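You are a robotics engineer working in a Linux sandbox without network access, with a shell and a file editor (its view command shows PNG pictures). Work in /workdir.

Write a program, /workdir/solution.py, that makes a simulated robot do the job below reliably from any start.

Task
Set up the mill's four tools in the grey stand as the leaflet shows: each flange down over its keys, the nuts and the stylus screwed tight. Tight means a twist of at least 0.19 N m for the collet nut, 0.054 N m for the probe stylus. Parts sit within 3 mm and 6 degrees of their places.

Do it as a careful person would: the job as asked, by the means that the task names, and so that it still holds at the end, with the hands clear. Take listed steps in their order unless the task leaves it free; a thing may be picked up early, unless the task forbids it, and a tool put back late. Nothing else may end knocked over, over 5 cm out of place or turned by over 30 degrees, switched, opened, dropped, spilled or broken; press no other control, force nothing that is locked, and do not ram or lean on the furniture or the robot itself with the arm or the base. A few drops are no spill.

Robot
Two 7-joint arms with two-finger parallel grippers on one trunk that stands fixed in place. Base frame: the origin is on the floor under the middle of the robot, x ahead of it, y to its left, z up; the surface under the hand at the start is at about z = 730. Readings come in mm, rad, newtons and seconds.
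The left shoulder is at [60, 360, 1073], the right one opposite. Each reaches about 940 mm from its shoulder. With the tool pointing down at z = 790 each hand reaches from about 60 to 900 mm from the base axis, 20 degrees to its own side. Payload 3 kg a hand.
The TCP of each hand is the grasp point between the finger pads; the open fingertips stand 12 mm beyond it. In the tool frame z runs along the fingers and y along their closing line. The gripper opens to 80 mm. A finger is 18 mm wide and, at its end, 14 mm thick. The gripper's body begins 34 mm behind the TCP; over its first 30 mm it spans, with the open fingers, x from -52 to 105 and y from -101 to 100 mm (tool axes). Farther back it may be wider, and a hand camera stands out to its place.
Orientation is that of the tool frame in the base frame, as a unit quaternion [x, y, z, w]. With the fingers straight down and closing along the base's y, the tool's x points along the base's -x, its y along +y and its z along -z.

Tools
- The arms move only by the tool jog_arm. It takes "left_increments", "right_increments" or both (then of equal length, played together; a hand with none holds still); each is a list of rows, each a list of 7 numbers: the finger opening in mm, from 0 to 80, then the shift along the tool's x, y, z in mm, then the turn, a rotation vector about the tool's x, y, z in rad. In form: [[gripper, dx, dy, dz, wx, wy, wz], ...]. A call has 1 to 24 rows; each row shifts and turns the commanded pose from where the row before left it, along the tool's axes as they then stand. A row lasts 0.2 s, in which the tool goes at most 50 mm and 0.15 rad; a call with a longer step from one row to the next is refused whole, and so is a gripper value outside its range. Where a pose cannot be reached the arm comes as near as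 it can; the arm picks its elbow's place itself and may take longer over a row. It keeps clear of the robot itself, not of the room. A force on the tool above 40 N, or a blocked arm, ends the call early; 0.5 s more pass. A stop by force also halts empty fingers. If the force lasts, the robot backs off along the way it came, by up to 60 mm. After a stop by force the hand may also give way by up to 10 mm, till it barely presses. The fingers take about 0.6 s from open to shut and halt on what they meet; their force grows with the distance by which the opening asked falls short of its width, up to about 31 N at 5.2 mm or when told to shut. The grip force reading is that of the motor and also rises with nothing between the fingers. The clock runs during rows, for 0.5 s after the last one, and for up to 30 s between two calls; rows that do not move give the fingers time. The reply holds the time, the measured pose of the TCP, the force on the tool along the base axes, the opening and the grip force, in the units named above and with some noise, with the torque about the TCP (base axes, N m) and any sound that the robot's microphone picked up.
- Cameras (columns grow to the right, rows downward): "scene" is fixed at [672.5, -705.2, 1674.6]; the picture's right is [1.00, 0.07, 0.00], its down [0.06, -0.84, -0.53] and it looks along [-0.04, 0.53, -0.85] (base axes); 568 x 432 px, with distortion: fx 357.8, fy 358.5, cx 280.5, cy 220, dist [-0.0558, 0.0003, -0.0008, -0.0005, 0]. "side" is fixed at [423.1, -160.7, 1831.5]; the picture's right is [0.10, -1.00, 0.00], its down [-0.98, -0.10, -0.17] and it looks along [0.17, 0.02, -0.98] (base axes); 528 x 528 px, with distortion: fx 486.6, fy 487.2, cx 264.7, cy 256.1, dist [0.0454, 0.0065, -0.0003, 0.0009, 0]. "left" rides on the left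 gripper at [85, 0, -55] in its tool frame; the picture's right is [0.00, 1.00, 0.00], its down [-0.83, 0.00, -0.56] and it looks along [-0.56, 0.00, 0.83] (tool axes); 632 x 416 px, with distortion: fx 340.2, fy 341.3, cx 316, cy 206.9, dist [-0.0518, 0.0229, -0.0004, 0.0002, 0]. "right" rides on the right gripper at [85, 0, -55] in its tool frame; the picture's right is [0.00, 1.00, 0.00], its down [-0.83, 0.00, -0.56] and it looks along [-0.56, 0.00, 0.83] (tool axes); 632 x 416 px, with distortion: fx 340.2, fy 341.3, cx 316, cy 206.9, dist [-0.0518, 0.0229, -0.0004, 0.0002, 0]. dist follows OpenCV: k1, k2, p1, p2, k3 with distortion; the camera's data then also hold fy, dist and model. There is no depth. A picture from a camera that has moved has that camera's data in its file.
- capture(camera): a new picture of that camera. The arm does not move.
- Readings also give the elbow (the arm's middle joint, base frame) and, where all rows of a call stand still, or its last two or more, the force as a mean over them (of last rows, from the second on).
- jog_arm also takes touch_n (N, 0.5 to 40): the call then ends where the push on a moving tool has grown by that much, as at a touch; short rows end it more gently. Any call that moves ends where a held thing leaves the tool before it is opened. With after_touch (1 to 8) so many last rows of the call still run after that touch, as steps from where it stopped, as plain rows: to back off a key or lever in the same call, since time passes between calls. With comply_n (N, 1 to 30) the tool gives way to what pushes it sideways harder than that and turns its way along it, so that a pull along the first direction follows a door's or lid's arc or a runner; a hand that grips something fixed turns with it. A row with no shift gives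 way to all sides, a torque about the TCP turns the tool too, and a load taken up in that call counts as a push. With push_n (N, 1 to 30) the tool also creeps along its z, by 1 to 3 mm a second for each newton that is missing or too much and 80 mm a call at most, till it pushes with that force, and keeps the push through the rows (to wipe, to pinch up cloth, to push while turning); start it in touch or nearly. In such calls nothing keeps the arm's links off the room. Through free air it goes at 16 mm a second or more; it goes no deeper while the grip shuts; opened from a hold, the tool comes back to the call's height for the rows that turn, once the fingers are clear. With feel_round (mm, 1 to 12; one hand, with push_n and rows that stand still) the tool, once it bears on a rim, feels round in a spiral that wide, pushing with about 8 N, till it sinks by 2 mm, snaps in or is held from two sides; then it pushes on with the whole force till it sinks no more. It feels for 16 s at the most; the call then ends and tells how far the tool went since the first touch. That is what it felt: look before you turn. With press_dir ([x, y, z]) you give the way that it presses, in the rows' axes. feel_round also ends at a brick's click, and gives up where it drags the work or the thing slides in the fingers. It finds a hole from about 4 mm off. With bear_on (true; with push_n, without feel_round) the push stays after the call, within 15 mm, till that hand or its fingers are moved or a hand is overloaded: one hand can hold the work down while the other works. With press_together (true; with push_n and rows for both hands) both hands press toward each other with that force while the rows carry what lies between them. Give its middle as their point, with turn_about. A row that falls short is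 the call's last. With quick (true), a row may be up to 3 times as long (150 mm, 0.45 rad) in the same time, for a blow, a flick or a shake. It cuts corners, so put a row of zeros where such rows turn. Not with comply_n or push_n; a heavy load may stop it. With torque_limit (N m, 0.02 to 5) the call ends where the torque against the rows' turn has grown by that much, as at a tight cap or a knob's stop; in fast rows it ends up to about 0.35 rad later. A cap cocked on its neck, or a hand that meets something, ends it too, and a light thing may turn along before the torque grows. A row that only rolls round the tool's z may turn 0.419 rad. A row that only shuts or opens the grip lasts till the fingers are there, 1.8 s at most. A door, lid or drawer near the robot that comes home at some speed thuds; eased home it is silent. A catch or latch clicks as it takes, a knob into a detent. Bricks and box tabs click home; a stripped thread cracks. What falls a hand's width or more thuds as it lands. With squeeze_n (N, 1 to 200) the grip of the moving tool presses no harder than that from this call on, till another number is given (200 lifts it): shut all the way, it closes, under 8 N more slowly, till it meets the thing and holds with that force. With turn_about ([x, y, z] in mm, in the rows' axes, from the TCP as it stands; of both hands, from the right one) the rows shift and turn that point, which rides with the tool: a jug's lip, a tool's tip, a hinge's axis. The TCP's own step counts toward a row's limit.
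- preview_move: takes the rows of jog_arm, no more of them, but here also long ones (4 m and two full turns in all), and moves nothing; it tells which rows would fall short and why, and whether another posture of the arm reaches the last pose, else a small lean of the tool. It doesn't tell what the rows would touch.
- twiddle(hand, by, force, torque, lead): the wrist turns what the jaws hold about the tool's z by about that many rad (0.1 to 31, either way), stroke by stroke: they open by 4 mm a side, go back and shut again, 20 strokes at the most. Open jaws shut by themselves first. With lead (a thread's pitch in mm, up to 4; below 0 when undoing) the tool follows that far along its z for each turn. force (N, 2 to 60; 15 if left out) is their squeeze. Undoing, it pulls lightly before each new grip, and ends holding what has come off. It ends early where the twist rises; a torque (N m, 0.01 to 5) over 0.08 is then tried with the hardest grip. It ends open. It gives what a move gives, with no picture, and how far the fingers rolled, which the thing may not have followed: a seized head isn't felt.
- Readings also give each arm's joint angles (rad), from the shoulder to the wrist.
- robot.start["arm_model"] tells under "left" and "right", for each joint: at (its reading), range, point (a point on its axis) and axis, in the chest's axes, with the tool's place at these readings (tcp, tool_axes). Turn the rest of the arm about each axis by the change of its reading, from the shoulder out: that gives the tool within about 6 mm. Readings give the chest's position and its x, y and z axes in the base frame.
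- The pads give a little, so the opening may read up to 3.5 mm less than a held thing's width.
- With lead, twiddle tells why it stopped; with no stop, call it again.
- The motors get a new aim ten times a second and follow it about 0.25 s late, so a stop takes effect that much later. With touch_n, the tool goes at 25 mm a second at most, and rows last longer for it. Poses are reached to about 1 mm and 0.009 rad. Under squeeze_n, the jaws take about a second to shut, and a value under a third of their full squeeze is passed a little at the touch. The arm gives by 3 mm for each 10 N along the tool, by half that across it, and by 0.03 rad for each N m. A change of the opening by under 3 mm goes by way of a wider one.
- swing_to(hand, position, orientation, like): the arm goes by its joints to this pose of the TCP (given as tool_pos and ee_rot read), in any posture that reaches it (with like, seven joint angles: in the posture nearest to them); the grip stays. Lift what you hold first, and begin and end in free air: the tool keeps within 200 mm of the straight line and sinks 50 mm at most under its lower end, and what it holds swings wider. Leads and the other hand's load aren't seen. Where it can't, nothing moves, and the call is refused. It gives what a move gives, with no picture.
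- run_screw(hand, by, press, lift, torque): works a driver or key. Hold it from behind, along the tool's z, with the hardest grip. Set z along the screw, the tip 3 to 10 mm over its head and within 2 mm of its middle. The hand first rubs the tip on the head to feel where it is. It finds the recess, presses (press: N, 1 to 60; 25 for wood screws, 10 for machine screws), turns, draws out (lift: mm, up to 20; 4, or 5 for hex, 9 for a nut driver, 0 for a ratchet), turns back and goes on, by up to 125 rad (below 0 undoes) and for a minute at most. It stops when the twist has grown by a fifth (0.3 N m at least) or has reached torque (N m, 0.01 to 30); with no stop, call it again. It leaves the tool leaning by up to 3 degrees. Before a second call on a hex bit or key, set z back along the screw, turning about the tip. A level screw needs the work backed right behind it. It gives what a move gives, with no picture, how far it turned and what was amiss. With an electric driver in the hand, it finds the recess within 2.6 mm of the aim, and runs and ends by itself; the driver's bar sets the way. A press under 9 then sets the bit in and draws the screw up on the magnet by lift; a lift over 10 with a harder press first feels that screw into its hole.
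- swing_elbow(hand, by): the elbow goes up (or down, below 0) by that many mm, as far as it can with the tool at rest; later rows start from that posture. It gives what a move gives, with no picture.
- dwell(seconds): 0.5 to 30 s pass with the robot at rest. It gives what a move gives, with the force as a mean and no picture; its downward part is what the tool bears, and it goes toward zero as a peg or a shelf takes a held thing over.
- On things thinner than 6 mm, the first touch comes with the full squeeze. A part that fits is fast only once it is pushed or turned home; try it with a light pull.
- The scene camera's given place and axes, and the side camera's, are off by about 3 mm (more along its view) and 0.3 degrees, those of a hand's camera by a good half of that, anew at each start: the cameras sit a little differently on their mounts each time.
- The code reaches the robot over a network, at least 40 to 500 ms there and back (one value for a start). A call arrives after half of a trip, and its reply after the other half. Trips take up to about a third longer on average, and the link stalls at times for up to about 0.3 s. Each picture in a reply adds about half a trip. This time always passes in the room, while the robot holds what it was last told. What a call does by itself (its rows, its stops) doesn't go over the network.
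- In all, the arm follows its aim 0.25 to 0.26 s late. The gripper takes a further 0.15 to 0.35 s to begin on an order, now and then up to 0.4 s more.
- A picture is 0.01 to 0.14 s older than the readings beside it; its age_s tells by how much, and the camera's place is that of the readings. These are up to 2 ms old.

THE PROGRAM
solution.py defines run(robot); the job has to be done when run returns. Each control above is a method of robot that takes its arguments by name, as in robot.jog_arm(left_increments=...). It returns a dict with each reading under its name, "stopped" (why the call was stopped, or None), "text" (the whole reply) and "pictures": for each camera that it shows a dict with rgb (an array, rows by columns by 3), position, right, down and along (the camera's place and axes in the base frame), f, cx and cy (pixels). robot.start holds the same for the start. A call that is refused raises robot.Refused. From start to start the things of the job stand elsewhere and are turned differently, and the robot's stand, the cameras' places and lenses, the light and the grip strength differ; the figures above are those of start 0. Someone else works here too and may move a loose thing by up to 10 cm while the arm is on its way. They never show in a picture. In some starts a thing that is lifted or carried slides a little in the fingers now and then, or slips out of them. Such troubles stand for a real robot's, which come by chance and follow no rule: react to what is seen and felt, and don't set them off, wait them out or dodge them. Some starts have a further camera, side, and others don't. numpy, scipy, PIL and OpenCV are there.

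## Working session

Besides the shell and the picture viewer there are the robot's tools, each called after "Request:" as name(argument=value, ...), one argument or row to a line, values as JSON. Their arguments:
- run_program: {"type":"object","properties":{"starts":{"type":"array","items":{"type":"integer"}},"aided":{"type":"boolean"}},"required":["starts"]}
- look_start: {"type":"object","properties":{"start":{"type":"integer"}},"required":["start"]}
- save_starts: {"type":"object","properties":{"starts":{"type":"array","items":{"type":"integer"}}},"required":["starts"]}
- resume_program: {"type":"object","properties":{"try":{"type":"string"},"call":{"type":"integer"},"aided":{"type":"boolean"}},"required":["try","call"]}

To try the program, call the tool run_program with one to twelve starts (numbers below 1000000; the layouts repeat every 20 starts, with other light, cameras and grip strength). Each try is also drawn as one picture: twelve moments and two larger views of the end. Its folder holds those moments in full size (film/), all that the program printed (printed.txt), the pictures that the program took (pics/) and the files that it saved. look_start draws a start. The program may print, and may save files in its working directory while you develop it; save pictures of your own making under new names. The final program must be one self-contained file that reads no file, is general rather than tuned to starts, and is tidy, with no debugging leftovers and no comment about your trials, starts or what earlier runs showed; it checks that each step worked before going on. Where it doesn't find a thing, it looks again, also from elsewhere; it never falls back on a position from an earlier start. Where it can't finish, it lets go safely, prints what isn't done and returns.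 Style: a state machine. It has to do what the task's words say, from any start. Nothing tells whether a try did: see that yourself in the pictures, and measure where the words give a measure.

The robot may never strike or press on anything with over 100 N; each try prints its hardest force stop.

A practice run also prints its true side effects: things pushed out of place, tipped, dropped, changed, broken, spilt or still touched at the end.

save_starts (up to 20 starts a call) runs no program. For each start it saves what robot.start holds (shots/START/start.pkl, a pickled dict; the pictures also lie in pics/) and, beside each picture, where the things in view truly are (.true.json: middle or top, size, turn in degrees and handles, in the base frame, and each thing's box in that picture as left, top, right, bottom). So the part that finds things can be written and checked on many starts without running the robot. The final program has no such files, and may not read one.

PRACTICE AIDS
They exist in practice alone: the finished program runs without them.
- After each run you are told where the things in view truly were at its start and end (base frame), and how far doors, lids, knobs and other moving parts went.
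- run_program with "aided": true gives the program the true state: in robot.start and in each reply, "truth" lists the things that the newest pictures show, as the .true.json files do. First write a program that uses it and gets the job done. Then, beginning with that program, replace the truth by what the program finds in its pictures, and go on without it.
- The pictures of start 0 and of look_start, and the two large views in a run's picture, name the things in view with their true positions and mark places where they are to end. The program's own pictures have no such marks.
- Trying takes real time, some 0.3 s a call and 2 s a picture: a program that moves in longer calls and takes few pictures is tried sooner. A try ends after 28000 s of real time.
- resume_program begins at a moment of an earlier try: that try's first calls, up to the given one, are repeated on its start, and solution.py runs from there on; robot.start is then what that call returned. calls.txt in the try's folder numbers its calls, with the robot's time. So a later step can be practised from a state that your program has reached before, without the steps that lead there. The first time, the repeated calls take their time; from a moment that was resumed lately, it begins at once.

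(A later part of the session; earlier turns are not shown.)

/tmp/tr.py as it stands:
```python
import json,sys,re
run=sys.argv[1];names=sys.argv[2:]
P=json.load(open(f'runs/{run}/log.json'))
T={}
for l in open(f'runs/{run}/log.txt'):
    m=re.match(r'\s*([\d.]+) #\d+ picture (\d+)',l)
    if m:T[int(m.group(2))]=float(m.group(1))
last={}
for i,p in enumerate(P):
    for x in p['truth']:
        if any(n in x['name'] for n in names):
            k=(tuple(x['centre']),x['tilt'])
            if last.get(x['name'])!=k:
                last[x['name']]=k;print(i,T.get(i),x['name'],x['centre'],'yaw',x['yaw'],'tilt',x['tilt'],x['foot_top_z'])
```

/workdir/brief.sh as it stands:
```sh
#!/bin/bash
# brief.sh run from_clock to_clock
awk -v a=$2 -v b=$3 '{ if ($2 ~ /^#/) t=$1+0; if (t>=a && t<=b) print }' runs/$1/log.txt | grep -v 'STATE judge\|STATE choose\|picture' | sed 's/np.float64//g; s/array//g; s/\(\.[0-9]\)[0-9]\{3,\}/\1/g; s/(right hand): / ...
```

```bash
cd /workdir && python /tmp/tr.py 031_start45 chamfer medium | cut -c1-150; grep -n "picture" runs/031_start45/log.txt | awk '$2>1400 && $2<1720' | head -12; ls runs/031_start45/pics | sed -n '110,118p'; grep -n "^ *146[5-9]\|^ *147[01]" runs/031_start45/log.txt | cut -c1-200; sed -n 1,75p src/e_world.py
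```

```text
0 5.1 medium collet [547.0, -570.0, 763.0] yaw -90.0 tilt 0 [746.0, 781.0]
0 5.1 chamfer mill [667.0, -490.0, 769.0] yaw -90.0 tilt 0 [734.0, 804.0]
45 430.9 medium collet [670.0, -148.0, 878.0] yaw -107.0 tilt 0 [860.0, 895.0]
69 660.2 chamfer mill [670.0, -148.0, 895.0] yaw -117.0 tilt 0 [860.0, 930.0]
73 724.3 medium collet [665.0, -148.0, 880.0] yaw -107.0 tilt 5 [861.0, 899.0]
73 724.3 chamfer mill [664.0, -148.0, 898.0] yaw -118.0 tilt 5 [862.0, 933.0]
117 1471.3 medium collet [665.0, -147.0, 880.0] yaw -105.0 tilt 5 [861.0, 899.0]
117 1471.3 chamfer mill [664.0, -147.0, 898.0] yaw -117.0 tilt 4 [862.0, 933.0]
118 1705.3 medium collet [666.0, -147.0, 880.0] yaw -94.0 tilt 4 [862.0, 899.0]
118 1705.3 chamfer mill [664.0, -146.0, 898.0] yaw -6.0 tilt 4 [862.0, 933.0]
131 1892.6 medium collet [669.0, -148.0, 880.0] yaw -91.0 tilt 2 [862.0, 898.0]
131 1892.6 chamfer mill [661.0, -149.0, 932.0] yaw 75.0 tilt 2 [897.0, 968.0]
133 1919.1 medium collet [668.0, -148.0, 880.0] yaw -91.0 tilt 2 [862.0, 898.0]
133 1919.1 chamfer mill [709.0, -335.0, 736.0] yaw -131.0 tilt 90 [728.0, 744.0]
135 1949.8 medium collet [668.0, -146.0, 880.0] yaw -91.0 tilt 3 [862.0, 898.0]
137 1998.8 medium collet [670.0, -144.0, 880.0] yaw -89.0 tilt 4 [861.0, 898.0]
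139 2072.9 medium collet [670.0, -149.0, 878.0] yaw 90.0 tilt 0 [860.0, 895.0]
869:   1437.0 #617 picture 113
871:   1440.2 #619 picture 114
877:   1444.0 #621 picture 115
879:   1446.9 #623 picture 116
901:   1471.3 #639 picture 117
1106:   1705.3 #810 picture 118
1108:   1708.1 #812 picture 119
1112:   1711.1 #814 picture 120
1114:   1713.3 #816 picture 121
1116:   1716.0 #818 picture 122
1118:   1718.2 #820 picture 123
201_right.png
204_right.json
204_right.png
206_right.json
206_right.png
221_right.json
221_right.png
223_right.json
223_right.png
894:   1465.6 #633 14  [ 668.7 -147.6  971. ] yaw 35 p -0 F [-0.2, -1.3, -1.4] Tz 0.01 op 41.5 j7 -0.113 
895:1465.6 #633 STATE insert ('nut', 1) att 1
896:   1466.5 #634 2 {'touch_n': 5} [ 667.6 -148.   961.5] yaw 35 p -0 F [-0.8, 0.2, -1.4] Tz 0.0 op 41.5 j7 -0.108 
897:   1467.3 #635 1  [ 670.1 -148.2  962.3] yaw 35 p -0 F [-0.5, -0.2, -1.6] Tz -0.02 op 41.5 j7 -0.11 
898:   1469.5 #636 11 {'touch_n': 5} [ 670.5 -147.9  933.8] yaw 35 p -0 F [0.8, 0.4, -0.4] Tz 0.04 op 41.3 j7 -0.094 ['stopped in row 8 (right hand): the force on the tool changed by as much as was as
899:   1470.3 #637 1  [ 671.  -146.9  934.7] yaw 35 p -0 F [0.4, 0.8, -0.4] Tz -0.04 op 41.3 j7 -0.093 
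900:   1471.3 #638 11 {'touch_n': 4} [ 670.4 -147.   933.4] yaw 35 p -0 F [-0.8, 0.0, -2.5] Tz -0.02 op 40.4 j7 -0.093 ['stopped in row 2 (right hand): the force on the tool changed by as much as was 
901:   1471.3 #639 picture 117


# ---------------------------------------------------------------- the job's parts

class Kind(NamedTuple):
    """What there is to know about a sort of part. Heights on the part count from its foot."""
    name: str
    solid: Solid
    sink: float          # how deep it stands in the rack or tray
    grip: float          # height of the TCP for a grip from above
    width: float         # width at that grip
    body: tuple          # span of heights that a leaning hand may grip
    mouth: float         # heights of its foot above the stand's top: where it enters its place,
    caught: float        # under which it stays there when let go,
    touch: float         # where it comes to rest,
    seat: float          # and where it ends
    hidden: float        # how much of it is then out of sight
    twist: float = 0.0   # N m that it has to be tightened with


def collet_kind(paint, bore):
    return Kind(f"{paint} collet", collet_shape(paint, bore), 8, 35, 25, (21, 31), 58, 52, 36, 36, 22.5)


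def cutter_kind(name, paint, width, length, point):
    solid = cutter_shape(paint, width / 2, length, point)
    return Kind(name, solid, 20, length - 10, width, (30, length - point), 71, 65, 36, 36, 35)


CHUCK_KIND = Kind("chuck", CHUCK, 89, 141, 31.5, (126, 146), 0, -6, -89, -89, 89)
PROBE_KIND = Kind("probe", PROBE, 89, 141, 43.5, (126, 151), 0, -6, -89, -89, 89)
HOLDERS = (CHUCK_KIND, PROBE_KIND)
COLLETS = (collet_kind("red", 8), collet_kind("green", 6), collet_kind("blue", 4))
CUTTERS = (cutter_kind("end mill", "gold", 16, 74, 0.5), cutter_kind("chamfer mill", "black", 12, 70, 5.5),
           cutter_kind("drill", "steel", 8, 80, 2.6))
NUT_KIND = Kind("nut", NUT, 0, 25, 42, (1, 21), 57.4, 60, 54, 48, 0, twist=0.19)
STYLUS_KIND = Kind("stylus", STYLUS, 7, 22, 14, (7, 21.5), 77, 75, 72, 70, 7, twist=0.054)

# The leaflet's steps, as (kind of part, pocket).
LEAFLET = ([(CHUCK_KIND, pocket) for pocket in range(3)] + [(PROBE_KIND, 3)]
           + [(kind, pocket) for row in (COLLETS, CUTTERS, [NUT_KIND] * 3) for pocket, kind in enumerate(row)]
           + [(STYLUS_KIND, 3)])


class Part:
    """One part and where it was last seen. `foot` is None while its place is not known."""

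    def __init__(self, kind):
        self.kind, self.solid = kind, kind.solid
        self.foot, self.axis, self.floor = None, UP, -1
        self.slot = None
        self.pocket, self.placed, self.tight = None, False, False

    def seen_as(self, sighting):
        self.foot, self.axis, self.floor, self.slot = sighting.foot, sighting.axis, sighting.floor, None

    def at(self, height):
        return self.foot + height * self.axis

    @property
    def frame(self):
        return Frame(self.foot, frame_along(self.axis, heading(0)))

    @property
    def middle(self):
        """The middle of what can be seen of it."""
        return self.at((self.solid.length + max(self.floor, 0)) / 2)

    def skin(self, spacing):
        return to_base(self.frame, self.solid.skin(spacing))

    def outline(self, eye):
        return to_base(self.frame, self.solid.outline(to_local(self.frame, eye), self.floor, 1.0).points)
```

```bash
cd /workdir && cat src/f_arm.py
```

```text
# ---------------------------------------------------------------- the arm

class Trouble(Exception):
    """A step did not go as planned."""


class Dropped(Trouble):
    """The held part has left the fingers."""


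def between(start, end, stride, turn=8.0):
    """Poses from just after `start` to `end`, at most `stride` mm and `turn` degrees apart."""
    shift, turns = end.place - start.place, np.subtract(end[1:], start[1:])
    angle = math.hypot(turns[0], turns[1], turns[2]) + 0.4 * min(abs(turns[0]), abs(turns[1])) * bool(start.roll or end.roll)
    count = max(1, math.ceil(max(np.linalg.norm(shift) / stride, angle / turn)))
    return [Pose(start.place + share * shift, *(start[1:] + share * turns)) for share in np.arange(1, count + 1) / count]


def rows_through(frame, poses, grip):
    rows = []
    for pose in poses:
        turn = Rotation.from_matrix(frame.axes @ pose.axes.T).as_rotvec()
        rows.append([round(float(value), 6) for value in (grip, *to_local(frame, pose.place), *turn)])
        frame = pose
    return rows


def yaw_range(place):
    """The yaws that the right wrist can take over this place."""
    middle = bearing(place - SHOULDER) + 42
    return middle - 146, middle + 146


def turnable(yaws, place):
    low, high = yaw_range(place)
    return yaws[(low <= yaws) & (yaws <= high)]


class Arm:
    """One arm. `aim` is its commanded pose, which rows count from; `frame` is the measured one."""
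    ROOMY = [0.1, -0.3, 0.1, 2.45, 0.03, 1.0, 0.2]      # joint angles
    STOPS = {"left the tool": "lost", "as much as was asked": "touch", "passed its limit": "knock", "torque grew": "twist"}

    def __init__(self, robot, side):
        self.robot, self.side, self.reply = robot, side, robot.start
        self.grip, self.holding = 80.0, False
        self.aim, self.yaw = self.frame, 0.0

    def reading(self, name):
        return np.array(self.reply[f"{self.side}_{name}"], float)

    @property
    def frame(self):
        return Frame(self.reading("tool_pos"), Rotation.from_quat(self.reading("ee_rot")).as_matrix().T)

    @property
    def opening(self):
        return float(self.reading("opening"))

    @property
    def cramped(self):
        return "out of reach" in self.reply["text"]

    @property
    def pose(self):
        axes = self.aim.axes
        pitch, roll = np.degrees([math.atan2(-axes[0, 2], -axes[2, 2]), math.asin(axes[1, 2])]).round(6)
        return Pose(self.aim.place, self.yaw + wrap(bearing(axes[1]) - 90 - self.yaw), pitch, roll)

    def jog(self, rows, **options):
        """Plays rows. Returns None, or why they ended early: lost, touch, knock, twist or blocked."""
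        self.reply = self.robot.jog_arm(**{f"{self.side}_increments": rows}, **options)
        if self.reply["stopped"] is None and not self.cramped:
            return None
        return next((name for words, name in self.STOPS.items() if words in self.reply["text"]), "blocked")

    def play(self, poses, about=None, **options):
        """Goes through the poses, a row each. `about` is a tool-frame point that the rows only turn around."""
        for first in range(0, len(poses), 24):
            batch, start = poses[first:first + 24], self.aim
            rows = rows_through(start, batch, self.grip)
            if about is not None:
                rows = [[row[0], 0.0, 0.0, 0.0, *row[4:]] for row in rows]
                options["turn_about"] = [float(value) for value in about]
            stop = self.jog(rows, **options)
            self.aim, self.yaw = batch[-1], batch[-1].yaw
            if "push_n" in options:
                self.aim = self.aim._replace(place=self.frame.place)
            if stop:
                now = self.frame
                self.aim, self.yaw = now, max(batch, key=lambda pose: (pose.axes * now.axes).sum()).yaw
                if stop == "touch":
                    way = [start] + batch
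                    k = min(range(len(batch)), key=lambda k: np.linalg.norm(way[k].place + way[k + 1].place - 2 * now.place))
                    line = unit(way[k + 1].place - way[k].place)
                    self.aim = batch[k].shifted(line * ((now.place - batch[k].place) @ line))
            self.check_hold(stop)
            if stop:
                return stop
        return None

    def check_hold(self, stop):
        if self.holding and stop == "lost":
            self.jog([[0.0] * 7])
        if self.holding and self.opening < 2.5:
            self.holding = False
            raise Dropped("it slipped out of the fingers")

    def move(self, poses, **options):
        """As play, for a way that should be free."""
        stop = self.play(poses, **options)
        if stop:
            raise Trouble(f"the arm was stopped ({stop})")

    def feel(self, poses, force, stride=5.0):
        """Goes slowly by way of the poses. True if it touches something."""
        way = [self.pose]
        for pose in poses:
            way += between(way[-1], pose, stride)
        stop = self.play(way[1:], touch_n=force)
        if stop not in (None, "touch", "knock"):
            raise Trouble(f"the arm was stopped ({stop})")
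        return stop is not None

    def settle(self, pose):
        """Takes out the offset of the measured pose and goes to the given one; right only after a gentle, free move."""
        offset = self.frame.place - self.aim.place
        turn = Rotation.from_matrix(self.frame.axes.T @ self.aim.axes).as_rotvec()
        self.aim = Frame(self.aim.place + offset * (0.5 + 0.5 * ramp(np.abs(offset), 0.7, 1.5)),
                         self.aim.axes @ turned(turn * (0.3 + 0.7 * ramp(np.abs(turn), 0.005, 0.01))).T)
        self.move(between(self.pose, pose, 25))

    def approach(self, pose, force):
        """As feel, but ends exactly at the pose if the way is free."""
        if self.feel([pose], force):
            return True
        self.settle(pose)
        return False

    def swing_home(self):
        """Goes by the joints to a pose high over the bench, in a roomy posture, if there is a way."""
        try:
            self.reply = self.robot.swing_to(hand=self.side, position=[500, -300, 1100], orientation=[0, 1, 0, 0],
                                             like=self.ROOMY)
        except self.robot.Refused:
            return
        self.aim, self.yaw = self.frame, 0.0
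        self.check_hold(None)

    def open(self, opening):
        self.grip, self.holding = float(min(opening, 80)), False
        self.jog([[self.grip] + [0.0] * 6])

    def shut(self, width):
        """Closes gently on a thing of that width, and then with the full force."""
        self.grip = 0.0
        if self.jog([[opening] + [0.0] * 6 for opening in (width + 3.0, width - 3.0, 0.0)]):
            self.jog([[0.0] * 7])
        self.holding = self.opening > 2.5

    def twist(self):
        """The torque about the vertical, averaged over a short rest."""
        readings = [self.reading("ft_torque")[2]]
        for _ in range(2):
            self.reply = self.robot.dwell(seconds=0.5)
            readings.append(self.reading("ft_torque")[2])
        return float(np.mean(readings))

    def can_reach(self, *poses):
        way = [self.pose]
        for pose in poses:
            way += between(way[-1], pose, 400, 60)
        try:
            reply = self.robot.preview_move(**{f"{self.side}_increments": rows_through(self.aim, way[1:], self.grip)})
        except self.robot.Refused:
            return False
        return "fall short" not in reply["text"]

    def look(self, camera):
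        return View(self.robot.capture(camera=self.side)["pictures"][self.side], camera, self.frame, self.opening)
```

```bash
cd /workdir && grep -h "left the tool" runs/02[2-9]*/log.txt runs/03*/log.txt | sed 's/.*op \([0-9.]*\) j7.*/\1/' | sort -n | awk '{printf "%s ", $1}'; echo; sed -n 75,353p src/e_world.py
```

```text
0.0 0.0 0.0 0.0 0.0 0.0 0.0 0.0 0.0 0.0 0.0 0.0 0.0 0.0 0.0 0.0 0.0 0.0 0.0 0.0 0.0 0.0 0.0 0.0 0.0 0.0 0.0 0.0 0.0 0.0 0.0 0.1 0.1 0.1 0.1 0.1 0.1 0.1 0.1 0.1 0.1 0.1 0.1 0.2 0.2 0.2 0.2 0.3 0.3 11.4 

# ---------------------------------------------------------------- room to move

@functools.lru_cache(maxsize=None)
def hand_skin(opening):
    """Points on the outside of the hand and wrist, in the tool's frame."""
    def slab(xs, ys, z, filled=False):
        points = grid(steps(*xs, 2.5), steps(*ys, 2.5), [z])
        return points if filled else points[np.isin(points[:, 0], xs) | np.isin(points[:, 1], ys)]

    slabs = []
    for z in steps(12, -34, 2.5):
        thickness = 14 + 13 * ramp(z, 2, -22)
        slabs += [slab((-9, 9), (side * opening / 2, side * (opening / 2 + thickness)), z, z == 12) for side in (-1, 1)]
    for z in steps(-34, -100, 2.5):
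        half = 18.5 + 13 * ramp(z, -34, -85)
        slabs.append(slab((-half, half), (-102, 102), z, z == -34))
    for xs, front, back in (((-52, -25), -43, -80), ((70, 107), -45, -95), ((25, 70), -58, -95)):
        slabs += [slab(xs, (-18, 18), z, z == front) for z in steps(front, back, 2.5)]
    slabs += [circle_edges(z * UP, 48 + 17 * ramp(z, -130, -170), 5).points for z in steps(-100, -320, 5)]
    return np.concatenate(slabs)


@functools.lru_cache(maxsize=None)
def hand_underside(opening, pitch, roll):
    """The hand's lowest point over each small square, at yaw 0."""
    points = hand_skin(opening) @ Pose(0, 0, pitch, roll).axes
    points = points[points[:, 2].argsort()]
    return points[np.unique(np.rint(points[:, :2] / 2.5) @ [1000, 1], return_index=True)[1]]


class Relief:
    """The height of whatever stands on each square millimetre of the bench."""
    CORNER = np.array(AREA)[:, 0]

    def __init__(self, heights):
        self.heights = heights

    @classmethod
    def cells(cls, points):
        cells = np.clip(np.rint(points[..., :2] - cls.CORNER), 0, np.ptp(AREA, axis=1) - 1).astype(int)
        return cells[..., 0], cells[..., 1]

    def at(self, points):
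        return self.heights[self.cells(points)]

    def widened(self, margin):
        reach = np.arange(-int(margin), int(margin) + 1)
        return Relief(cv2.dilate(self.heights, (np.hypot(*np.meshgrid(reach, reach)) <= margin).astype(np.uint8)))

    def add(self, part):
        points = part.skin(0.7)
        np.maximum.at(self.heights, self.cells(points), points[:, 2])
        return self

    def lowest(self, pose, opening, load=None):
        """How low the TCP may go over the pose's spot. `load` is the tool-frame skin of what is held."""
        points = hand_underside(round(opening), round(pose.pitch), round(pose.roll))
        if load is not None:
            points = np.concatenate([points, load @ pose._replace(yaw=0).axes])
        points = points @ np.array([heading(pose.yaw), heading(pose.yaw + 90), UP])
        return float((self.at(pose.place + points) - points[:, 2]).max())

    def room(self, pose, opening, load=None):
        return pose.place[2] - self.lowest(pose, opening, load)

    def above(self, pose, opening, margin, load=None):
        """The pose, raised if need be to keep that margin over everything, even what is between the fingers."""
        return pose.raised(max(0.0, margin - min(self.room(pose, gap, load) for gap in (0, opening))))

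    def obstruction(self, point, radius, eye):
        """How many mm of the way from a thing of that radius to the eye are blocked."""
        way = point + unit(eye - point) * np.arange(2 * radius + 5, np.linalg.norm(eye - point), 4)[:, None]
        return 4 * int((self.at(way) > way[:, 2] + 1).sum())


class Undercut(Relief):
    """A relief in which the hand may also reach under the stand's plate, where it meets the relief `below`."""

    def __init__(self, above, below, stand):
        super().__init__(above.heights)
        self.below, self.stand = below, stand

    def widened(self, margin):
        return Undercut(super().widened(margin), self.below.widened(margin), self.stand)

    def lowest(self, pose, opening, load=None):
        points = to_base(pose, hand_skin(round(opening)))
        rise = (np.where(self.stand.admits(points), self.below.at(points), self.at(points)) - points[:, 2]).max()
        return pose.place[2] + rise if rise < 0 else self.lowest(pose.raised(rise + 1), opening)


class World:
    """The bench with its fixtures and parts."""
    FRONT = 242.0      # from the middle of the stand to the bench's front edge

    def __init__(self):
        self.bench = 730.0
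        self.stand, self.rack, self.tray = Stand(), Rack(), Fixture("white", 94, 92, 24)
        self.parts = [Part(kind) for kind, _ in LEAFLET]
        self.holes = []      # rims of the holes that the parts stood in

    @property
    def fixtures(self):
        return [fixture for fixture in (self.tray, self.rack, self.stand) if fixture.frame is not None]

    def rest_on(self, bench):
        self.bench = bench
        for fixture in self.fixtures:
            fixture.frame.place[2] = bench + fixture.height

    def home(self, kind):
        return self.rack if kind in HOLDERS else self.tray

    def surface(self, points):
        """The points dropped onto the fixture or the bench under them."""
        heights = np.full(points.shape[:-1], self.bench)
        for fixture in self.fixtures:
            heights = np.where(fixture.covers(points), fixture.frame.place[2], heights)
        return np.concatenate([points[..., :2], heights[..., None]], -1)

    def built_up(self, points):
        """From 0 to 1: how far the points lie on the leaflet's side or at the ends of the bench."""
        along, behind = np.moveaxis(to_local(self.stand.frame, points)[..., :2], -1, 0)
        return np.maximum(ramp(behind, 120, 310) * (abs(along) < 330), abs(along) > 650)

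    def relief(self, without=None):
        """The bench as the hand meets it."""
        xs, ys = (np.arange(*span) for span in AREA)
        built_up = self.built_up(grid(xs, ys, [0.0])).reshape(len(xs), len(ys))
        relief = Relief((self.bench + 270 * built_up).astype(np.float32))
        for fixture in self.fixtures:
            feet = [(fixture.corners((14, 14 * (fixture is self.rack))), self.bench + 7)] * (fixture is not self.tray)
            for corners, height in feet + [(fixture.corners(), fixture.frame.place[2])]:
                cv2.fillConvexPoly(relief.heights, np.stack(Relief.cells(corners)[::-1], 1).astype(np.int32), height)
        for part in self.parts:
            if part is not without and part.foot is not None:
                relief.add(part)
        return relief

    def relief_round(self, part):
        """The bench as the hand meets it when it reaches for this part."""
        relief = self.relief()
        if not self.stand.admits(part.skin(3)).any():
            return relief
        return Undercut(relief, Relief(np.full_like(relief.heights, self.bench)).add(part), self.stand)

    def taken(self, sighting, part):
        """Whether the sighting lies where another part is known to be."""
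        middle = sighting.foot + sighting.axis * (part.solid.length + max(sighting.floor, 0)) / 2
        for other in self.parts:
            if other is not part and other.foot is not None and (other.pocket is None or other.pocket != part.pocket):
                along = np.clip((middle - other.foot) @ other.axis, 0, other.solid.length)
                if np.linalg.norm(middle - other.at(along)) < other.solid.radius * 0.8 + 2:
                    return True
        return False

    def lane(self, point, length):
        """The nearest point of the free strip in front of the stand. The longer the part, the farther this keeps
        from the bench's edge; it also keeps off the tray's rim."""
        frame = self.stand.frame
        spot = to_base(frame, np.array([to_local(frame, point)[0], length / 3 - 172, -self.stand.height]))
        inward = spot + 45 * frame.axes[1]
        return inward if self.tray.covers(inward) else spot

    def centre(self, pocket):
        """The point of the stand's top that lies on the axis of what has been built in this pocket."""
        nominal = self.stand.pocket(pocket)
        feet = [part.foot for part in self.parts if part.placed and part.pocket == pocket]
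        return np.r_[np.mean([nominal] + feet + feet[-1:], 0)[:2], nominal[2]]

    def excess(self, part, sighting):
        """How far over its seat the part is seen to stand; infinite unless it is upright and centred there."""
        offset = sighting.foot - self.centre(part.pocket)
        return offset[2] - part.kind.seat if np.linalg.norm(offset[:2]) < 2.5 and tilt(sighting.axis) < 4 else np.inf

    def seated(self, part, sighting):
        return -4 < self.excess(part, sighting) < 2.5

    def heed_unknown(self, view, part):
        """Makes the view ignore the edges of the other parts, and heed less those of the holes."""
        for rim in self.holes:
            view.discount(rim, 0.55)
        for other in self.parts:
            if other is not part and other.foot is not None:
                view.ignore(other.outline(view.eye))

    def heed_news(self, view, earlier, part):
        """Makes the view heed only such edges as are not in the earlier picture, and less those on other parts."""
        view.heeded = new_edges(view, earlier, self.bench + 30)
        self.heed_unknown(view, part)
        for other in self.parts:
            if other is not part and other.foot is not None:
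                skin = other.skin(2)
                view.discount(skin[(skin - other.foot) @ other.axis > other.floor], 0.75)

    def resting_spots(self, points):
        """Where a thing over these points may rest: on a fixture, on the bench, or on the bench under the stand."""
        under = points[self.stand.covers(points)] * [1, 1, 0] + self.bench * UP
        return np.concatenate([self.surface(points), under])

    def leads(self, part, views):
        """Sightings of the part, best first, wherever the views heed something within the arm's reach."""
        def shows(view, places):
            middles = places + part.solid.radius * UP
            return view.read(view.clear, view.project(middles)) * ~self.stand.hides(middles, view.eye)

        spots = self.resting_spots(grid(*(np.arange(*span, 3.0) for span in AREA), [0.0]))
        on_bench = to_local(self.stand.frame, spots)[:, 1] > -self.FRONT
        spots = spots[on_bench & in_reach(spots) & (self.built_up(spots) < 0.5)]
        marked, shown = np.zeros((2, len(spots)))
        for view in views:
            blobs = cv2.morphologyEx(view.heeded, cv2.MORPH_CLOSE, np.ones((9, 9), np.uint8))
            blobs = cv2.morphologyEx(blobs, cv2.MORPH_OPEN, np.ones((3, 3), np.uint8))
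            marked += shows(view, spots) * view.read(blobs, view.project(spots + part.solid.radius * UP))
            shown += shows(view, spots)
        spots = spots[(marked > 0) & (marked >= 0.3 * shown)]
        tiles, found = np.rint(spots / 48) @ [1, 100, 10000], []
        for tile in np.unique(tiles):
            here = spots[tiles == tile]
            middle = here.mean(0)
            near = sorted((view for view in views if shows(view, here).mean() > 0.5),
                          key=lambda view: np.linalg.norm(view.eye - middle))
            far_edge = middle + 35 * UP + 20 * self.stand.frame.axes[1]
            whole = [view for view in near if not self.stand.hides(far_edge, view.eye)]
            if len(here) > 2 and near:
                found += hunt(part.solid, here, (whole or near)[:3], 2, 1500 + 15 * len(here))
        return sorted(found, key=lambda sighting: -sighting.score)

    def close_look(self, part, views, enough):
        """The best sighting of the part about where it is thought to be, in any attitude; None if there is none.

        `enough` is the score that will do anywhere but over its pocket.
        """
        kind, solid = part.kind, part.solid
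        mounted = np.linalg.norm((part.foot - self.centre(part.pocket))[:2]) < 12
        shifts = grid(steps(-10, 10, 2), steps(-10, 10, 2), np.arange(-8, 13, 2) if mounted else [0])
        found = sightings(solid, part.at(solid.length / 2) + shifts, part.axis, part.floor, views, LOOSE, 3)
        best = self.likeliest(part, found, views, mounted)
        if best.score < SURE or tilt(part.axis) > 5:
            for view in views:
                self.heed_unknown(view, part)
            spots = part.at(max(part.floor, 0)) + grid(steps(-8, 8, 1), steps(-8, 8, 1), [0])
            if not mounted:
                spots = self.resting_spots(part.middle + grid(steps(-20, 20, 1), steps(-20, 20, 1), [0]))
                spots = spots[np.abs(spots[:, 2] - part.middle[2]) < solid.length / 2 + 30]
            other = self.likeliest(part, hunt(solid, spots, views, 4, 8000), views, mounted)
            best = other if other.score * (0.85 if part.floor > 0 else 1.0) > best.score else best
        if best.score < (LIKELY if mounted else enough):
            return None
        if kind in CUTTERS and best.floor < 0 and not fluted_end_up(solid, best, views):
            return best._replace(foot=best.foot + best.axis * solid.length, axis=-best.axis)
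        return best

    def likeliest(self, part, found, views, mounted):
        """The best of these sightings. Each is also tried at rest, which is likelier; most so in its seat or its hole."""
        def weighed(option):
            in_hole = not mounted and part.floor > 0 and np.linalg.norm(option.foot - part.foot) < 2.5
            return option._replace(score=option.score * (1.25 if in_hole or self.seated(part, option) else 1.0))

        solid, options = part.solid, [Sighting(0.0, part.foot, part.axis, part.floor)]
        if mounted:
            seat = self.centre(part.pocket) + part.kind.seat * UP
            options.append(polish(solid, seat, UP, part.kind.hidden - 1, views, UPRIGHT))
        for sighting in found:
            middle, floor = sighting.foot + sighting.axis * solid.length / 2, sighting.floor
            trust = 0.6 + 0.3 * ramp(abs(sighting.axis[2]), 0.5, 0.8) if mounted else 0.8
            options.append(sighting._replace(score=sighting.score * trust))
            if mounted:
                options.append(polish(solid, middle - UP * solid.length / 2, UP, floor, views, UPRIGHT))
                continue
            level = heading(bearing(sighting.axis))
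            shifts = grid([0], steps(-5, 5, 1), steps(-8, 8, 1)) @ frame_along(level, UP)
            for rise in solid.rests[np.abs(np.degrees(np.arccos(solid.rests)) - tilt(sighting.axis)) < 35]:
                axis = math.sqrt(1 - rise ** 2) * level + rise * UP
                height = rest_height(solid, axis[None])[0] - part.kind.sink * (floor > 0)
                centre = min(self.resting_spots(middle[None]) + height * UP, key=lambda spot: abs(spot[2] - middle[2]))
                options += sightings(solid, centre + shifts, axis, floor, views, LYING if abs(rise) < 1 else STANDING, 1)
        return max(map(weighed, options), key=lambda option: option.score * (not self.taken(option, part)))
```

```bash
cd /workdir && cat src/g_plans.py; cat src/0_doc.txt
```

```text
# ---------------------------------------------------------------- plans

PEERING = 13.0      # the pitch for looking under the stand; much more would turn the wrist over


def taut(way):
    """The corners, after the first pose, of a string drawn tight over these evenly spaced poses."""
    heights = np.array([pose.place[2] for pose in way])
    excess = heights - np.linspace(heights[0], heights[-1], len(way))
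    peak = excess.argmax()
    return taut(way[:peak + 1]) + taut(way[peak:]) if excess[peak] > 2 else way[-1:]


def route(start, goals, relief, opening, load=None):
    """The corners of the shortest way over the goals that keeps 15 mm above the relief, and on to the last goal."""
    corners = [start]
    for goal in goals:
        way = [relief.above(pose, opening, 15, load) for pose in corners[-1:] + between(corners[-1], goal, 8, 5)]
        corners += way[:1] + taut(way)
    return corners[1:] + goals[-1:]


def viewpoint(point, yaw, distance, pitch=0.0):
    """The pose from which the camera has the point in the middle of its picture."""
    pose = Pose(point, yaw, pitch)
    return pose.shifted(-(CAMERA_PLACE + distance * CAMERA_AXIS) @ pose.axes)


def viewpoints(part, world, yaw):
    """Two close poses, the first near the given yaw, that show the part from different sides."""
    point, radius, relief = part.middle, part.solid.radius, world.relief()
    turns, pitch, roomy, options = steps(*yaw_range(point), 15), 0.0, relief.widened(12), []
    if world.stand.shelters(point):
        turns, pitch = bearing(world.stand.frame.axes[1]) + np.array([-38, 38]), PEERING
    nearest = 155 + 1.2 * max(0.0, part.skin(3)[:, 2].max() - point[2] - 40)
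    for turn in turns:
        for extra in range(0, 300, 15):
            pose = viewpoint(point, turn, nearest + extra, pitch)
            if roomy.room(pose, 80) > 15:
                break
        blocked = relief.obstruction(point, radius, to_base(pose, CAMERA_PLACE))
        options.append((2 * extra + 1000 * bool(blocked) + 10 * blocked + 5000 * (not in_reach(pose.place, 25)), pose))
    first = min(options, key=lambda option: option[0] + abs(option[1].yaw - yaw))[1]
    others = [option for option in options if 70 < abs(option[1].yaw - first.yaw) < 150]
    return first, min(others, key=lambda option: option[0] + abs(option[1].yaw - first.yaw) + abs(option[1].yaw) / 4)[1]


class Hold(namedtuple("Hold", "foot axis slot")):
    """Where a held part is in the tool's frame; `slot` is the bearing of its slots less the hand's yaw."""

    @classmethod
    def of(cls, hand, foot, axis, slot=None):
        """The fingers centre the part and turn it square to their closing line, unless it lies along that."""
        foot, axis = to_local(hand, foot), hand.axes @ axis
        if abs(axis[1]) > 0.99:
            return cls(foot, axis, slot)
        height, square = -foot @ axis, unit(axis * [1, 0, 1])
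        return cls((foot + height * axis) * [1, 0, 1] - height * square, square, slot)

    @property
    def pitch(self):
        """The pitch of the hand that stands the part upright."""
        pitch = math.degrees(math.atan2(-self.axis[0], -self.axis[2]))
        return pitch if abs(pitch) > 1.5 else 0.0

    def pose(self, foot, yaw, pitch=None):
        pose = Pose(foot, yaw, self.pitch if pitch is None else pitch)
        return pose.shifted(-self.foot @ pose.axes)

    def sighting(self, hand):
        return Sighting(0.0, to_base(hand, self.foot), self.axis @ hand.axes, -1)

    def swung(self, degrees):
        """The hold after the part has swung round the line between the pads."""
        pivot, turn = self.foot + self.axis * ((PAD - self.foot) @ self.axis), turned([0, math.radians(degrees), 0])
        return self._replace(foot=pivot + turn @ (self.foot - pivot), axis=turn @ self.axis)

    def skin(self, solid):
        return to_base(Frame(self.foot, frame_along(self.axis, (0, 1, 0))), solid.skin(3))


Grip = namedtuple("Grip", "merit pose opening width hold")


def attitude(pose):
    return round(pose.yaw / 25), round(pose.pitch / 10), round(pose.roll / 10)


def visit(pose):
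    """The way down to the pose and up again."""
    return pose.raised(60), pose, pose.raised(60)


def accessible(grip, relief, stand):
    """Whether the open hand can slide in under the stand's plate to this grip, if it has to."""
    outside = grip.pose.shifted(stand.way_out(grip.pose, hand_skin(round(grip.opening))))
    return all(relief.room(pose, grip.opening) > 0 for pose in between(grip.pose, outside, 4))


def pad_chord(hold, span, slack=0.0):
    """How much of that span of the part's axis lies between the pads, or within `slack` mm of them."""
    points = hold.foot + np.arange(*span, 0.5)[:, None] * hold.axis
    return 0.5 * np.sum((np.abs(points - PAD)[:, ::2] < 9 + slack).all(1))


def end_grips(part, relief, margin):
    """Grips from beyond the part's top, along its axis. They keep the fingers over a holder's slots or between them."""
    opening, axis = min(80, part.kind.width + 2 * margin + 3), part.axis
    yaws = bearing(axis) + 10 * np.arange(-45, 45) if part.slot is None else part.slot + 15 + 30 * np.arange(-18, 18)
    for yaw in turnable(yaws, part.foot):
        ahead, aside = -axis @ heading(yaw), -axis @ heading(yaw + 90)
        pitch, roll = np.degrees([math.atan2(ahead, math.hypot(aside, axis[2])), math.atan2(aside, axis[2])])
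        pose = Pose(part.at(part.kind.grip), yaw, pitch, roll)
        if -50 <= pitch <= 30 and abs(roll) < 30 and relief.room(pose, opening) > 0.5:
            hold = Hold.of(pose, part.foot, axis, None if part.slot is None else part.slot - yaw)
            yield Grip(-0.5 * abs(roll) - 0.005 * abs(yaw - 20), pose, opening, part.kind.width, hold)


def side_grips(part, relief, margin):
    """Grips across the part's body. A holder that is lifted like this swings down."""
    kind, heavy = part.kind, part.kind in HOLDERS
    yaws = turnable(bearing(part.axis) + 8 * np.arange(-60, 60), part.foot)
    for yaw, roll in grid(yaws, (0, -15, 15, -25, 25) if heavy else [0]):
        askew = abs(part.axis @ Pose(0, yaw, 0, roll).axes[1])
        opening = 80 if roll else min(80, kind.width + 2 * margin + 3)
        places = grid(np.arange(-55.0, 31.0, 5), steps(kind.body[0] + 3, kind.body[1] + 6 * (not heavy), 4))
        for pitch, height in places if askew < 0.15 else ():
            pose = Pose(part.at(height), yaw, pitch, roll)
            pose = pose.shifted(-5 * pose.axes[2])
            raised = max(0.0, 0.7 - relief.room(pose, opening))
            pose = pose.raised(raised)
            hold = Hold.of(pose, part.foot, part.axis)
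            chord = pad_chord(hold, kind.body)
            if chord >= 5 and (raised < 3 or not heavy):
                if heavy:
                    hold = Hold.of(pose._replace(roll=0.0), part.at(height) - height * UP, UP)
                merit = (min(chord, 12) - 30 * askew - 0.005 * abs(yaw - 20) - 0.03 * abs(pitch) - 0.1 * abs(roll)
                         - 0.08 * abs(hold.pitch) - (0.4 if heavy else 0.05) * abs(height - np.mean(kind.body)))
                yield Grip(merit, pose, opening, kind.width, hold)


def flange_grips(part, relief, margin):
    """Grips on the rim of a lying holder's flange, closing along its axis: good only for laying it somewhere else."""
    opening, lying = FLANGE_WIDTH + 2 * margin + 8, part.kind in HOLDERS and 60 < tilt(part.axis) < 120
    for yaw in turnable(bearing(part.axis) + 90 + 180 * np.arange(-3, 3), part.foot) if lying else ():
        roll = math.degrees(math.asin(part.axis[2] * np.sign(part.axis @ heading(yaw + 90))))
        for pitch in (-45.0, -30.0, -15.0, 0.0, 15.0, 30.0):
            pose = Pose(part.at(FLANGE_MIDDLE), yaw, pitch, roll)
            pose = pose.shifted(-36.5 * pose.axes[2])
            if relief.room(pose, opening) > 0.3:
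                merit = -0.1 * abs(abs(pitch) - 30) - 0.005 * abs(yaw - 20)      # it tends to rest with a slot on top
                yield Grip(merit, pose, opening, FLANGE_WIDTH, Hold.of(pose, part.foot, part.axis))


def rough_grips(part, relief, margin):
    """Grips anywhere on a lying part, which may turn it as they close: good only for laying it somewhere else."""
    solid = part.solid
    for yaw in turnable(bearing(part.axis) + 10 * np.arange(-45, 45), part.foot) if 45 < tilt(part.axis) < 135 else ():
        askew = abs(part.axis @ heading(yaw + 90))
        for pitch, height in grid((-55, -48, -40, -20, 0, 15, 30), steps(2, solid.length - 2, solid.length / 12)):
            pose = Pose(part.at(height), yaw, pitch)
            pose = pose.shifted(-5 * pose.axes[2])
            pose = pose.raised(max(0.0, 0.7 - relief.room(pose, 80)))
            hold = Hold.of(pose, part.foot, part.axis)
            if pad_chord(hold, (0, solid.length), 2) >= 5:
                merit = min(pad_chord(hold, (0, solid.length)), 12) - 8 * askew - 0.03 * abs(pitch) - 12 * abs(height / solid.length - 0.5)
                yield Grip(merit, pose, 80, None, hold)


def bite(pose, skin):
    """How far within the pads' edges the fingers meet the widest of the skin that lies near them."""
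    x, y, z = (to_local(pose, skin) - PAD).T
    within = 9 - np.maximum(abs(x), abs(z))
    within, y = within[within > -3], y[within > -3]
    if not len(y) or np.ptp(y) < 7:
        return 0.0
    slack = 0.02 * np.ptp(y) + 0.1
    return min(within[y < y.min() + slack].max(), within[y > y.max() - slack].max())


def tip_grips(stand, part, relief, margin):
    """Grips with the fingertips of a low hand: good only for drawing a part out from under the stand."""
    inward, skin = bearing(stand.frame.axes[1]), part.skin(1)
    turns = np.r_[steps(-30, 30, 10), np.clip(wrap(bearing(part.axis) - inward, 180), -40, 40)]
    yaws = turnable(inward + grid((-180, 180), turns).sum(1), part.foot)
    for yaw, pitch, back in grid(yaws, (-50, -55, -59, -62, -65), steps(4, 16, 3)):
        overhang = max(0.0, ((skin - part.middle) @ heading(yaw)).max() - 21)
        pose = Pose(part.middle + (overhang + back) * heading(yaw), yaw, pitch)
        opening = min(80, np.ptp(skin @ pose.axes[1]) + 2 * margin + 5)
        pose = pose.raised(max(0.0, 0.7 - relief.room(pose, opening)))
        if (depth := bite(pose, skin)) > 1.5:
            yield Grip(depth, pose, opening, None, Hold.of(pose, part.foot, part.axis))


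class Landing(namedtuple("Landing", "yaw last_yaw short")):
    """The hand's yaw as it arrives and after turning the part, and by how much it stays too high."""

    @property
    def turns(self):
        return self.yaw != self.last_yaw


def shortfalls(relief, hold, foot, yaws, opening):
    """For each yaw: by how much the hand is kept from bringing the upright part's foot to this point."""
    return np.array([max(0.0, 1.8 - relief.room(hold.pose(foot, yaw), opening)) for yaw in yaws])


def sweep(relief, hold, foot, opening, allowed):
    """The widest turn that the hand can make round the upright part, at most `allowed` mm too high."""
    yaws = steps(*yaw_range(foot), 4)
    short = shortfalls(relief, hold, foot, yaws, opening)
    runs, count = ndimage.label(short <= allowed)
    best = max((runs == run for run in range(1, count + 1)), default=None,
               key=lambda run: np.ptp(yaws[run]) - 0.2 * abs(yaws[run].mean()))
    if best is None or np.ptp(yaws[best]) < 45:
        return None
    return Landing(yaws[best].max(), yaws[best].min(), short[best].max())


def landings(relief, kind, hold, centre, key_bearing, opening):
    """Up to three ways in which the hand can bring a part, held like this, to its place; the handiest first."""
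    foot, found = centre + kind.touch * UP, []
    if not (abs(hold.pitch) < 47 if kind.twist else -66 < hold.pitch < 92):
        return []
    if kind.twist:
        turn = sweep(relief, hold, foot, opening, 0.0)
        return [turn._replace(yaw=min(turn.yaw, turn.last_yaw + 120))] if turn else []
    yaws = steps(*yaw_range(centre), 10) if hold.slot is None else key_bearing - hold.slot + 180 * np.arange(-4, 5)
    yaws = turnable(yaws, centre)
    handy = bearing(centre - SHOULDER) + 180 * (hold.pitch < 0) if abs(hold.pitch) > 20 else 0.0
    short = shortfalls(relief, hold, foot, yaws, opening)
    for k in np.argsort(short + 0.02 * np.abs(yaws - handy)):
        if short[k] < min(12, kind.caught - kind.touch - 1) and all(abs(yaws[k] - other.yaw) > 35 for other in found):
            found.append(Landing(yaws[k], yaws[k], short[k]))
    return found[:3]


def screwing_holds(kind):
    """The grips for turning a part that stands on its thread, the handiest first."""
    for pitch in (0.0, -35.0, -40.0, 40.0):
        pose = Pose(UP * (kind.body[1] - 4 if pitch else kind.grip), 0.0, pitch)
        yield Hold.of(pose.shifted(-8 * pose.axes[2]) if pitch else pose, np.zeros(3), UP)


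def laying(relief, world, part, grip):
    """A pose that lays the gripped part on a free spot where it can be gripped well; None if there is none."""
    hold, opening, options = grip.hold, grip.opening, []
    pitch = grip.pose.pitch if hold.axis[1] else min((wrap(hold.pitch + side) for side in (-90, 90)), key=abs)
    load, middle = hold.skin(part.solid), hold.foot + hold.axis * part.solid.length / 2
    for pocket in (2, 3, 1) if -62 < pitch < 38 else ():
        spot = world.lane(world.stand.pocket(pocket), min(part.solid.length, 80))
        for yaw in steps(*yaw_range(spot), 15):
            pose = Pose(spot, yaw, float(np.clip(pitch, -55, 35)))
            pose = pose.shifted(-middle @ pose.axes)
            pose = pose.raised(-relief.room(pose, opening, load))
            fall = to_base(pose, load)[:, 2].min() - world.bench
            backward = hold.axis @ pose.axes @ world.stand.frame.axes[1]
            if fall < 10:
                options.append((fall - 4 * abs(backward) + 2 * backward, fall, pose))
    for _, fall, pose in sorted(options, key=lambda option: option[0]):
        laid = Part(part.kind)
        laid.foot, laid.axis = to_base(pose, hold.foot) - fall * UP, hold.axis @ pose.axes
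        if any(-66 < later.hold.pitch < 82 and not later.pose.roll for later in side_grips(laid, relief, 4)):
            return pose
    return None
"""Sets up the mill's four tools in the stand, in the leaflet's order.

The right hand does the work and its camera finds everything, by fitting the shapes of the fixtures and parts to
the edges in its pictures. Lengths are in mm and angles in degrees.
"""
```

```bash
cd /workdir && ./brief.sh 031_start46 1960 2290 210 | grep -v "TOUCH" | awk '/entered False/{n++; if(n>6 && n%6) next} {print}' | head -70
```

```text
 1967.5 #854 8 {'torque_limit': 0.19} [ 669.6 -149.6 897.8] yaw 22 p -0 F [-7.2, -1.5, 0.7] Tz -0.02 op 41.8 j7 -0.243 
 1976.4 #859 8 {'torque_limit': 0.19} [ 669.8 -149.1 896.8] yaw 66 p 0 F [-0.5, 1.4, 0.0] Tz -0.14 op 40.3 j7 -0.941 ['stopped in row 7 the torque grew by the amount asked; the commanded pose is now the measure
 1978.4 #861 0 {'seconds': 0.5} [ 669.8 -149. 896.8] yaw 63 p 0 F [-3.0, -0.2, -0.6] Tz 0.28 op 40.3 j7 -0.902 
 1979.5 #862 0 {'seconds': 0.5} [ 669.8 -149. 896.8] yaw 63 p 0 F [-2.7, 0.2, 0.8] Tz 0.24 op 40.3 j7 -0.902 
 1981.5 #864 0 {'seconds': 0.5} [ 669.8 -149. 896.8] yaw 61 p 0 F [-3.1, 0.9, -0.3] Tz 0.3 op 40.3 j7 -0.859 
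 1982.6 #865 0 {'seconds': 0.5} [ 669.8 -149. 896.8] yaw 61 p 0 F [-2.7, 0.6, -0.2] Tz 0.29 op 40.3 j7 -0.859 
1985.5 #867 STATE locate ('nut', 1) att 1
 SEEN judge 0.48 centre [ 670.3 -148.6 885.4] foot z 873.2 tilt 0.0 bearing 0 slot None TRUE [670.0, -148.0, 885.0] yaw -75.0 tilt 0 z [872.0, 897.0]
1990.2 #871 STATE locate ('stylus', 3) att 0
 SEEN judge 0.74 centre [ 667.5 -578.7 771.5] foot z 747.1 tilt 0.0 bearing 0 slot None TRUE [667.0, -578.0, 771.0] yaw -90.0 tilt 0 z [747.0, 796.0]
1996.7 #875 STATE grasp ('stylus', 3) att 1
 GRIP Pose(place=([ 667.5, -578.7, 769.1]), yaw=(20.0), pitch=(0.0), roll=(0.0)) op 31 merit -0.0 hold Hold(foot=([ 0., 0., 22.]), axis=([ 0., 0., -1.]), slot=None) Landing(yaw=(20.3), last_yaw=(-99.6), short=(
2006.0 #881 STATE lift ('stylus', 3) att 1
 INJECT [ 600.2 -277.6]
 2048.1 #895 0 {'hand': 'right', 'position': [500, -300, 1100], 'orientation': [0, 1, 0, 0], 'like': [0.1, -0.3, 0.1, 2.45, 0.03, 1.0, 0.2]} [ 499.9 -299.7 1100.3] yaw 0 p -0 F [-0.2, -0.4, -0.1] Tz 0.0 op 79.9
2048.1 #895 STATE search ('stylus', 3) att 1
 cpu search 19.1
 LEADS None [(0.49, ([ 553.3, -308.1, 736.9]), 90), (0.31, ([ 670.1, -313.2, 920.5]), 0), (0.18, ([ 544.5, -513.2, 774.7]), 168), (0.18, ([ 805.2, -268.7, 748.4]), 103), (0.17, ([ 547. , -459.4, 770.1]), 174)]
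 cpu search 19.1
2067.3 #909 STATE follow_lead ('stylus', 3) att 4
2067.3 #909 STATE locate ('stylus', 3) att 4
 SEEN judge 0.51 centre [ 552.5 -308.4 737. ] foot z 737.1 tilt 90.4 bearing -157 slot None TRUE [553.0, -308.0, 737.0] yaw -67.0 tilt 90 z [727.0, 747.0]
2092.2 #913 STATE grasp ('stylus', 3) att 5
 GRIP Pose(place=([ 560.2, -305. , 745.7]), yaw=(19.0), pitch=(30.0), roll=(0.0)) op 31 merit 4.1 hold Hold(foot=([-9.6, 0. , 15.4]), axis=([ 0.9, -0. , -0.5]), slot=None) Landing(yaw=(182.6), last_yaw=(182.6),
2102.9 #919 STATE lift ('stylus', 3) att 5
2104.1 #920 STATE carry ('stylus', 3) att 5
2111.1 #922 STATE insert ('stylus', 3) att 5
 HELD [-8.4 0. 14.7] pitch -60.3 foot [ 671. -314.3 900.2] centre [ 671.1 -314.3 924.5] TRUE [671.0, -314.0, 925.0] yaw 35.0 tilt 1 z [900.0, 949.0]
 entered False [ 670.1 -313.2 824.1] height 76.1
 entered False [ 671.3 -313.2 824.1] height 76.1
 entered False [ 670.7 -312.1 824.1] height 76.1
 entered False [ 669.5 -312.1 824.1] height 76.2
 entered False [ 668.9 -313.2 824.1] height 76.1
 entered False [ 669.5 -314.2 824.1] height 76.1
 entered False [ 668.1 -311.8 824.1] height 76.0
 entered False [ 673.7 -313.2 824.1] height 77.3
 entered False [ 666.8 -311.6 824.1] height 76.3
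 entered False [ 672.3 -316. 824.1] height 77.1
 TROUBLE Trouble('it does not go in')
2208.1 #1020 STATE recover ('stylus', 3) att 5
2208.1 #1020 STATE set_down ('stylus', 3) att 6
2219.1 #1025 STATE locate ('stylus', 3) att 6
 SEEN judge 0.54 centre [ 551.8 -308.7 737. ] foot z 737.1 tilt 90.4 bearing -162 slot None TRUE [552.0, -308.0, 737.0] yaw -71.0 tilt 90 z [727.0, 747.0]
2223.8 #1029 STATE grasp ('stylus', 3) att 7
 GRIP Pose(place=([ 558.6, -305.9, 745.6]), yaw=(190.4), pitch=(-45.0), roll=(0.0)) op 31 merit 2.0 hold Hold(foot=([ 6.1, 0. , 18.1]), axis=([-0.7, 0. , -0.7]), slot=None) Landing(yaw=(48.3), last_yaw=(-71.6),
2240.6 #1036 STATE lift ('stylus', 3) att 7
2241.7 #1037 STATE carry ('stylus', 3) att 7
2248.2 #1039 STATE insert ('stylus', 3) att 7
 2257.2 #1046 15 {'push_n': 2.5} [ 662.2 -305.1 915.2] yaw -46 p 46 F [-3.1, -0.7, 13.4] Tz -0.04 op 13.5 j7 -1.496 ['right hand out of reach, approached as far as the arm can: row 12 (row 12: joint 5, 6 at its
 entered True [ 670.1 -313.2 824.1] height 74.2
2257.2 #1046 STATE screw ('stylus', 3) att 7
 preview right hand would fall short: row 2, 3, 4, 5, 6, 7, 8, 9, 10 (row 2: joint 6, 7 at its end (1 is at the shoulder); short by 3.0 mm and 0.157 rad; another posture of the arm reaches the last pose)
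 preview right hand would fall short: row 2, 3, 4, 5, 6, 7, 8, 9, 10 (row 2: joint 6, 7 at its end (1 is at the shoulder); short by 3.0 mm and 0.157 rad; another posture of the arm reaches the last pose)
 preview right hand would fall short: row 2, 3, 4, 5, 6, 7, 8, 9, 10 (row 2: joint 6, 7 at its end (1 is at the shoulder); short by 3.0 mm and 0.157 rad; another posture of the arm reaches the last pose)
 preview right hand would fall short: row 2, 3, 4, 5, 6, 7, 8, 9, 10 (row 2: joint 5, 6 at its end (1 is at the shoulder); short by 2.0 mm and 0.524 rad; another posture of the arm reaches the last pose)
 preview right hand would fall short: row 2, 3, 4, 5, 6, 7, 8, 9, 10 (row 2: joint 5, 6 at its end (1 is at the shoulder); short by 2.0 mm and 0.524 rad; another posture of the arm reaches the last pose)
 preview right hand would fall short: row 2, 3, 4, 5, 6, 7, 8, 9, 10 (row 2: joint 5, 6 at its end (1 is at the shoulder); short by 2.0 mm and 0.524 rad; another posture of the arm reaches the last pose)
 preview right hand would fall short: row 2, 3, 4, 5, 6, 7, 8, 9, 10 (row 2: joint 5, 6 at its end (1 is at the shoulder); short by 2.0 mm and 0.593 rad; another posture of the arm reaches the last pose)
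 preview right hand would fall short: row 2, 3, 4, 5, 6, 7, 8, 9, 10 (row 2: joint 5, 6 at its end (1 is at the shoulder); short by 2.0 mm and 0.593 rad; another posture of the arm reaches the last pose)
 preview right hand would fall short: row 2, 3, 4, 5, 6, 7, 8, 9, 10 (row 2: joint 5, 6 at its end (1 is at the shoulder); short by 2.0 mm and 0.593 rad; another posture of the arm reaches the last pose)
 STROKES (Hold(foot=([11.2, 0. , 21.4]), axis=([-0.6, 0. , -0.8]), slot=None), ([ 670.1, -313.2, 894.1]), Landing(yaw=(192.3), last_yaw=(-99.6), short=(0.0)))
 2262.2 #1058 24 [ 662.2 -305.1 914.9] yaw -46 p 45 F [0.4, -0.2, -0.6] Tz -0.03 op 24.7 j7 -1.525 ['right hand out of reach, approached as far as the arm can: row 1 (row 1: joint 6 at its end (1 is at the shou
 TROUBLE Trouble('the arm was stopped (blocked)')
2262.2 #1058 STATE recover ('stylus', 3) att 7
 2264.6 #1060 3 [ 660.3 -307.2 932.5] yaw -46 p 46 F [-0.5, 0.2, 0.3] Tz 0.0 op 35.0 j7 -1.677 ['right hand out of reach, approached as far as the arm can: row 2 (row 2: joint 5, 6 at its end (1 is at the sh']
 2266.4 #1061 6 [ 658.9 -308.6 948.1] yaw -45 p 46 F [-1.3, 0.5, 0.4] Tz -0.01 op 80.2 j7 -1.679 ['right hand out of reach, approached as far as the arm can: row 2 (row 2: joint 5, 6 at its end (1 is at the sh'
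 2267.2 #1062 5 [ 649.2 -300.6 959.7] yaw -45 p 46 F [0.3, 0.9, -0.4] Tz 0.0 op 80.2 j7 -1.656 ['right hand out of reach, approached as far as the arm can: row 1 (row 1: joint 5, 6 at its end (1 is at the sh']
 2268.0 #1063 6 [ 649. -300.5 958.9] yaw -45 p 45 F [-0.3, 0.7, 0.2] Tz 0.06 op 80.2 j7 -1.676 ['right hand out of reach, approached as far as the arm can: row 1 (row 1: joint 5, 6 at its end (1 is at the sh']
 2272.7 #1064 0 {'hand': 'right', 'position': [500, -300, 1100], 'orientation': [0, 1, 0, 0], 'like': [0.1, -0.3, 0.1, 2.45, 0.03, 1.0, 0.2]} [ 499.9 -300.1 1100.4] yaw -0 p -0 F [0.3, -0.5, -0.1] Tz -0.02 op 8
2272.7 #1064 STATE locate ('stylus', 3) att 8
```

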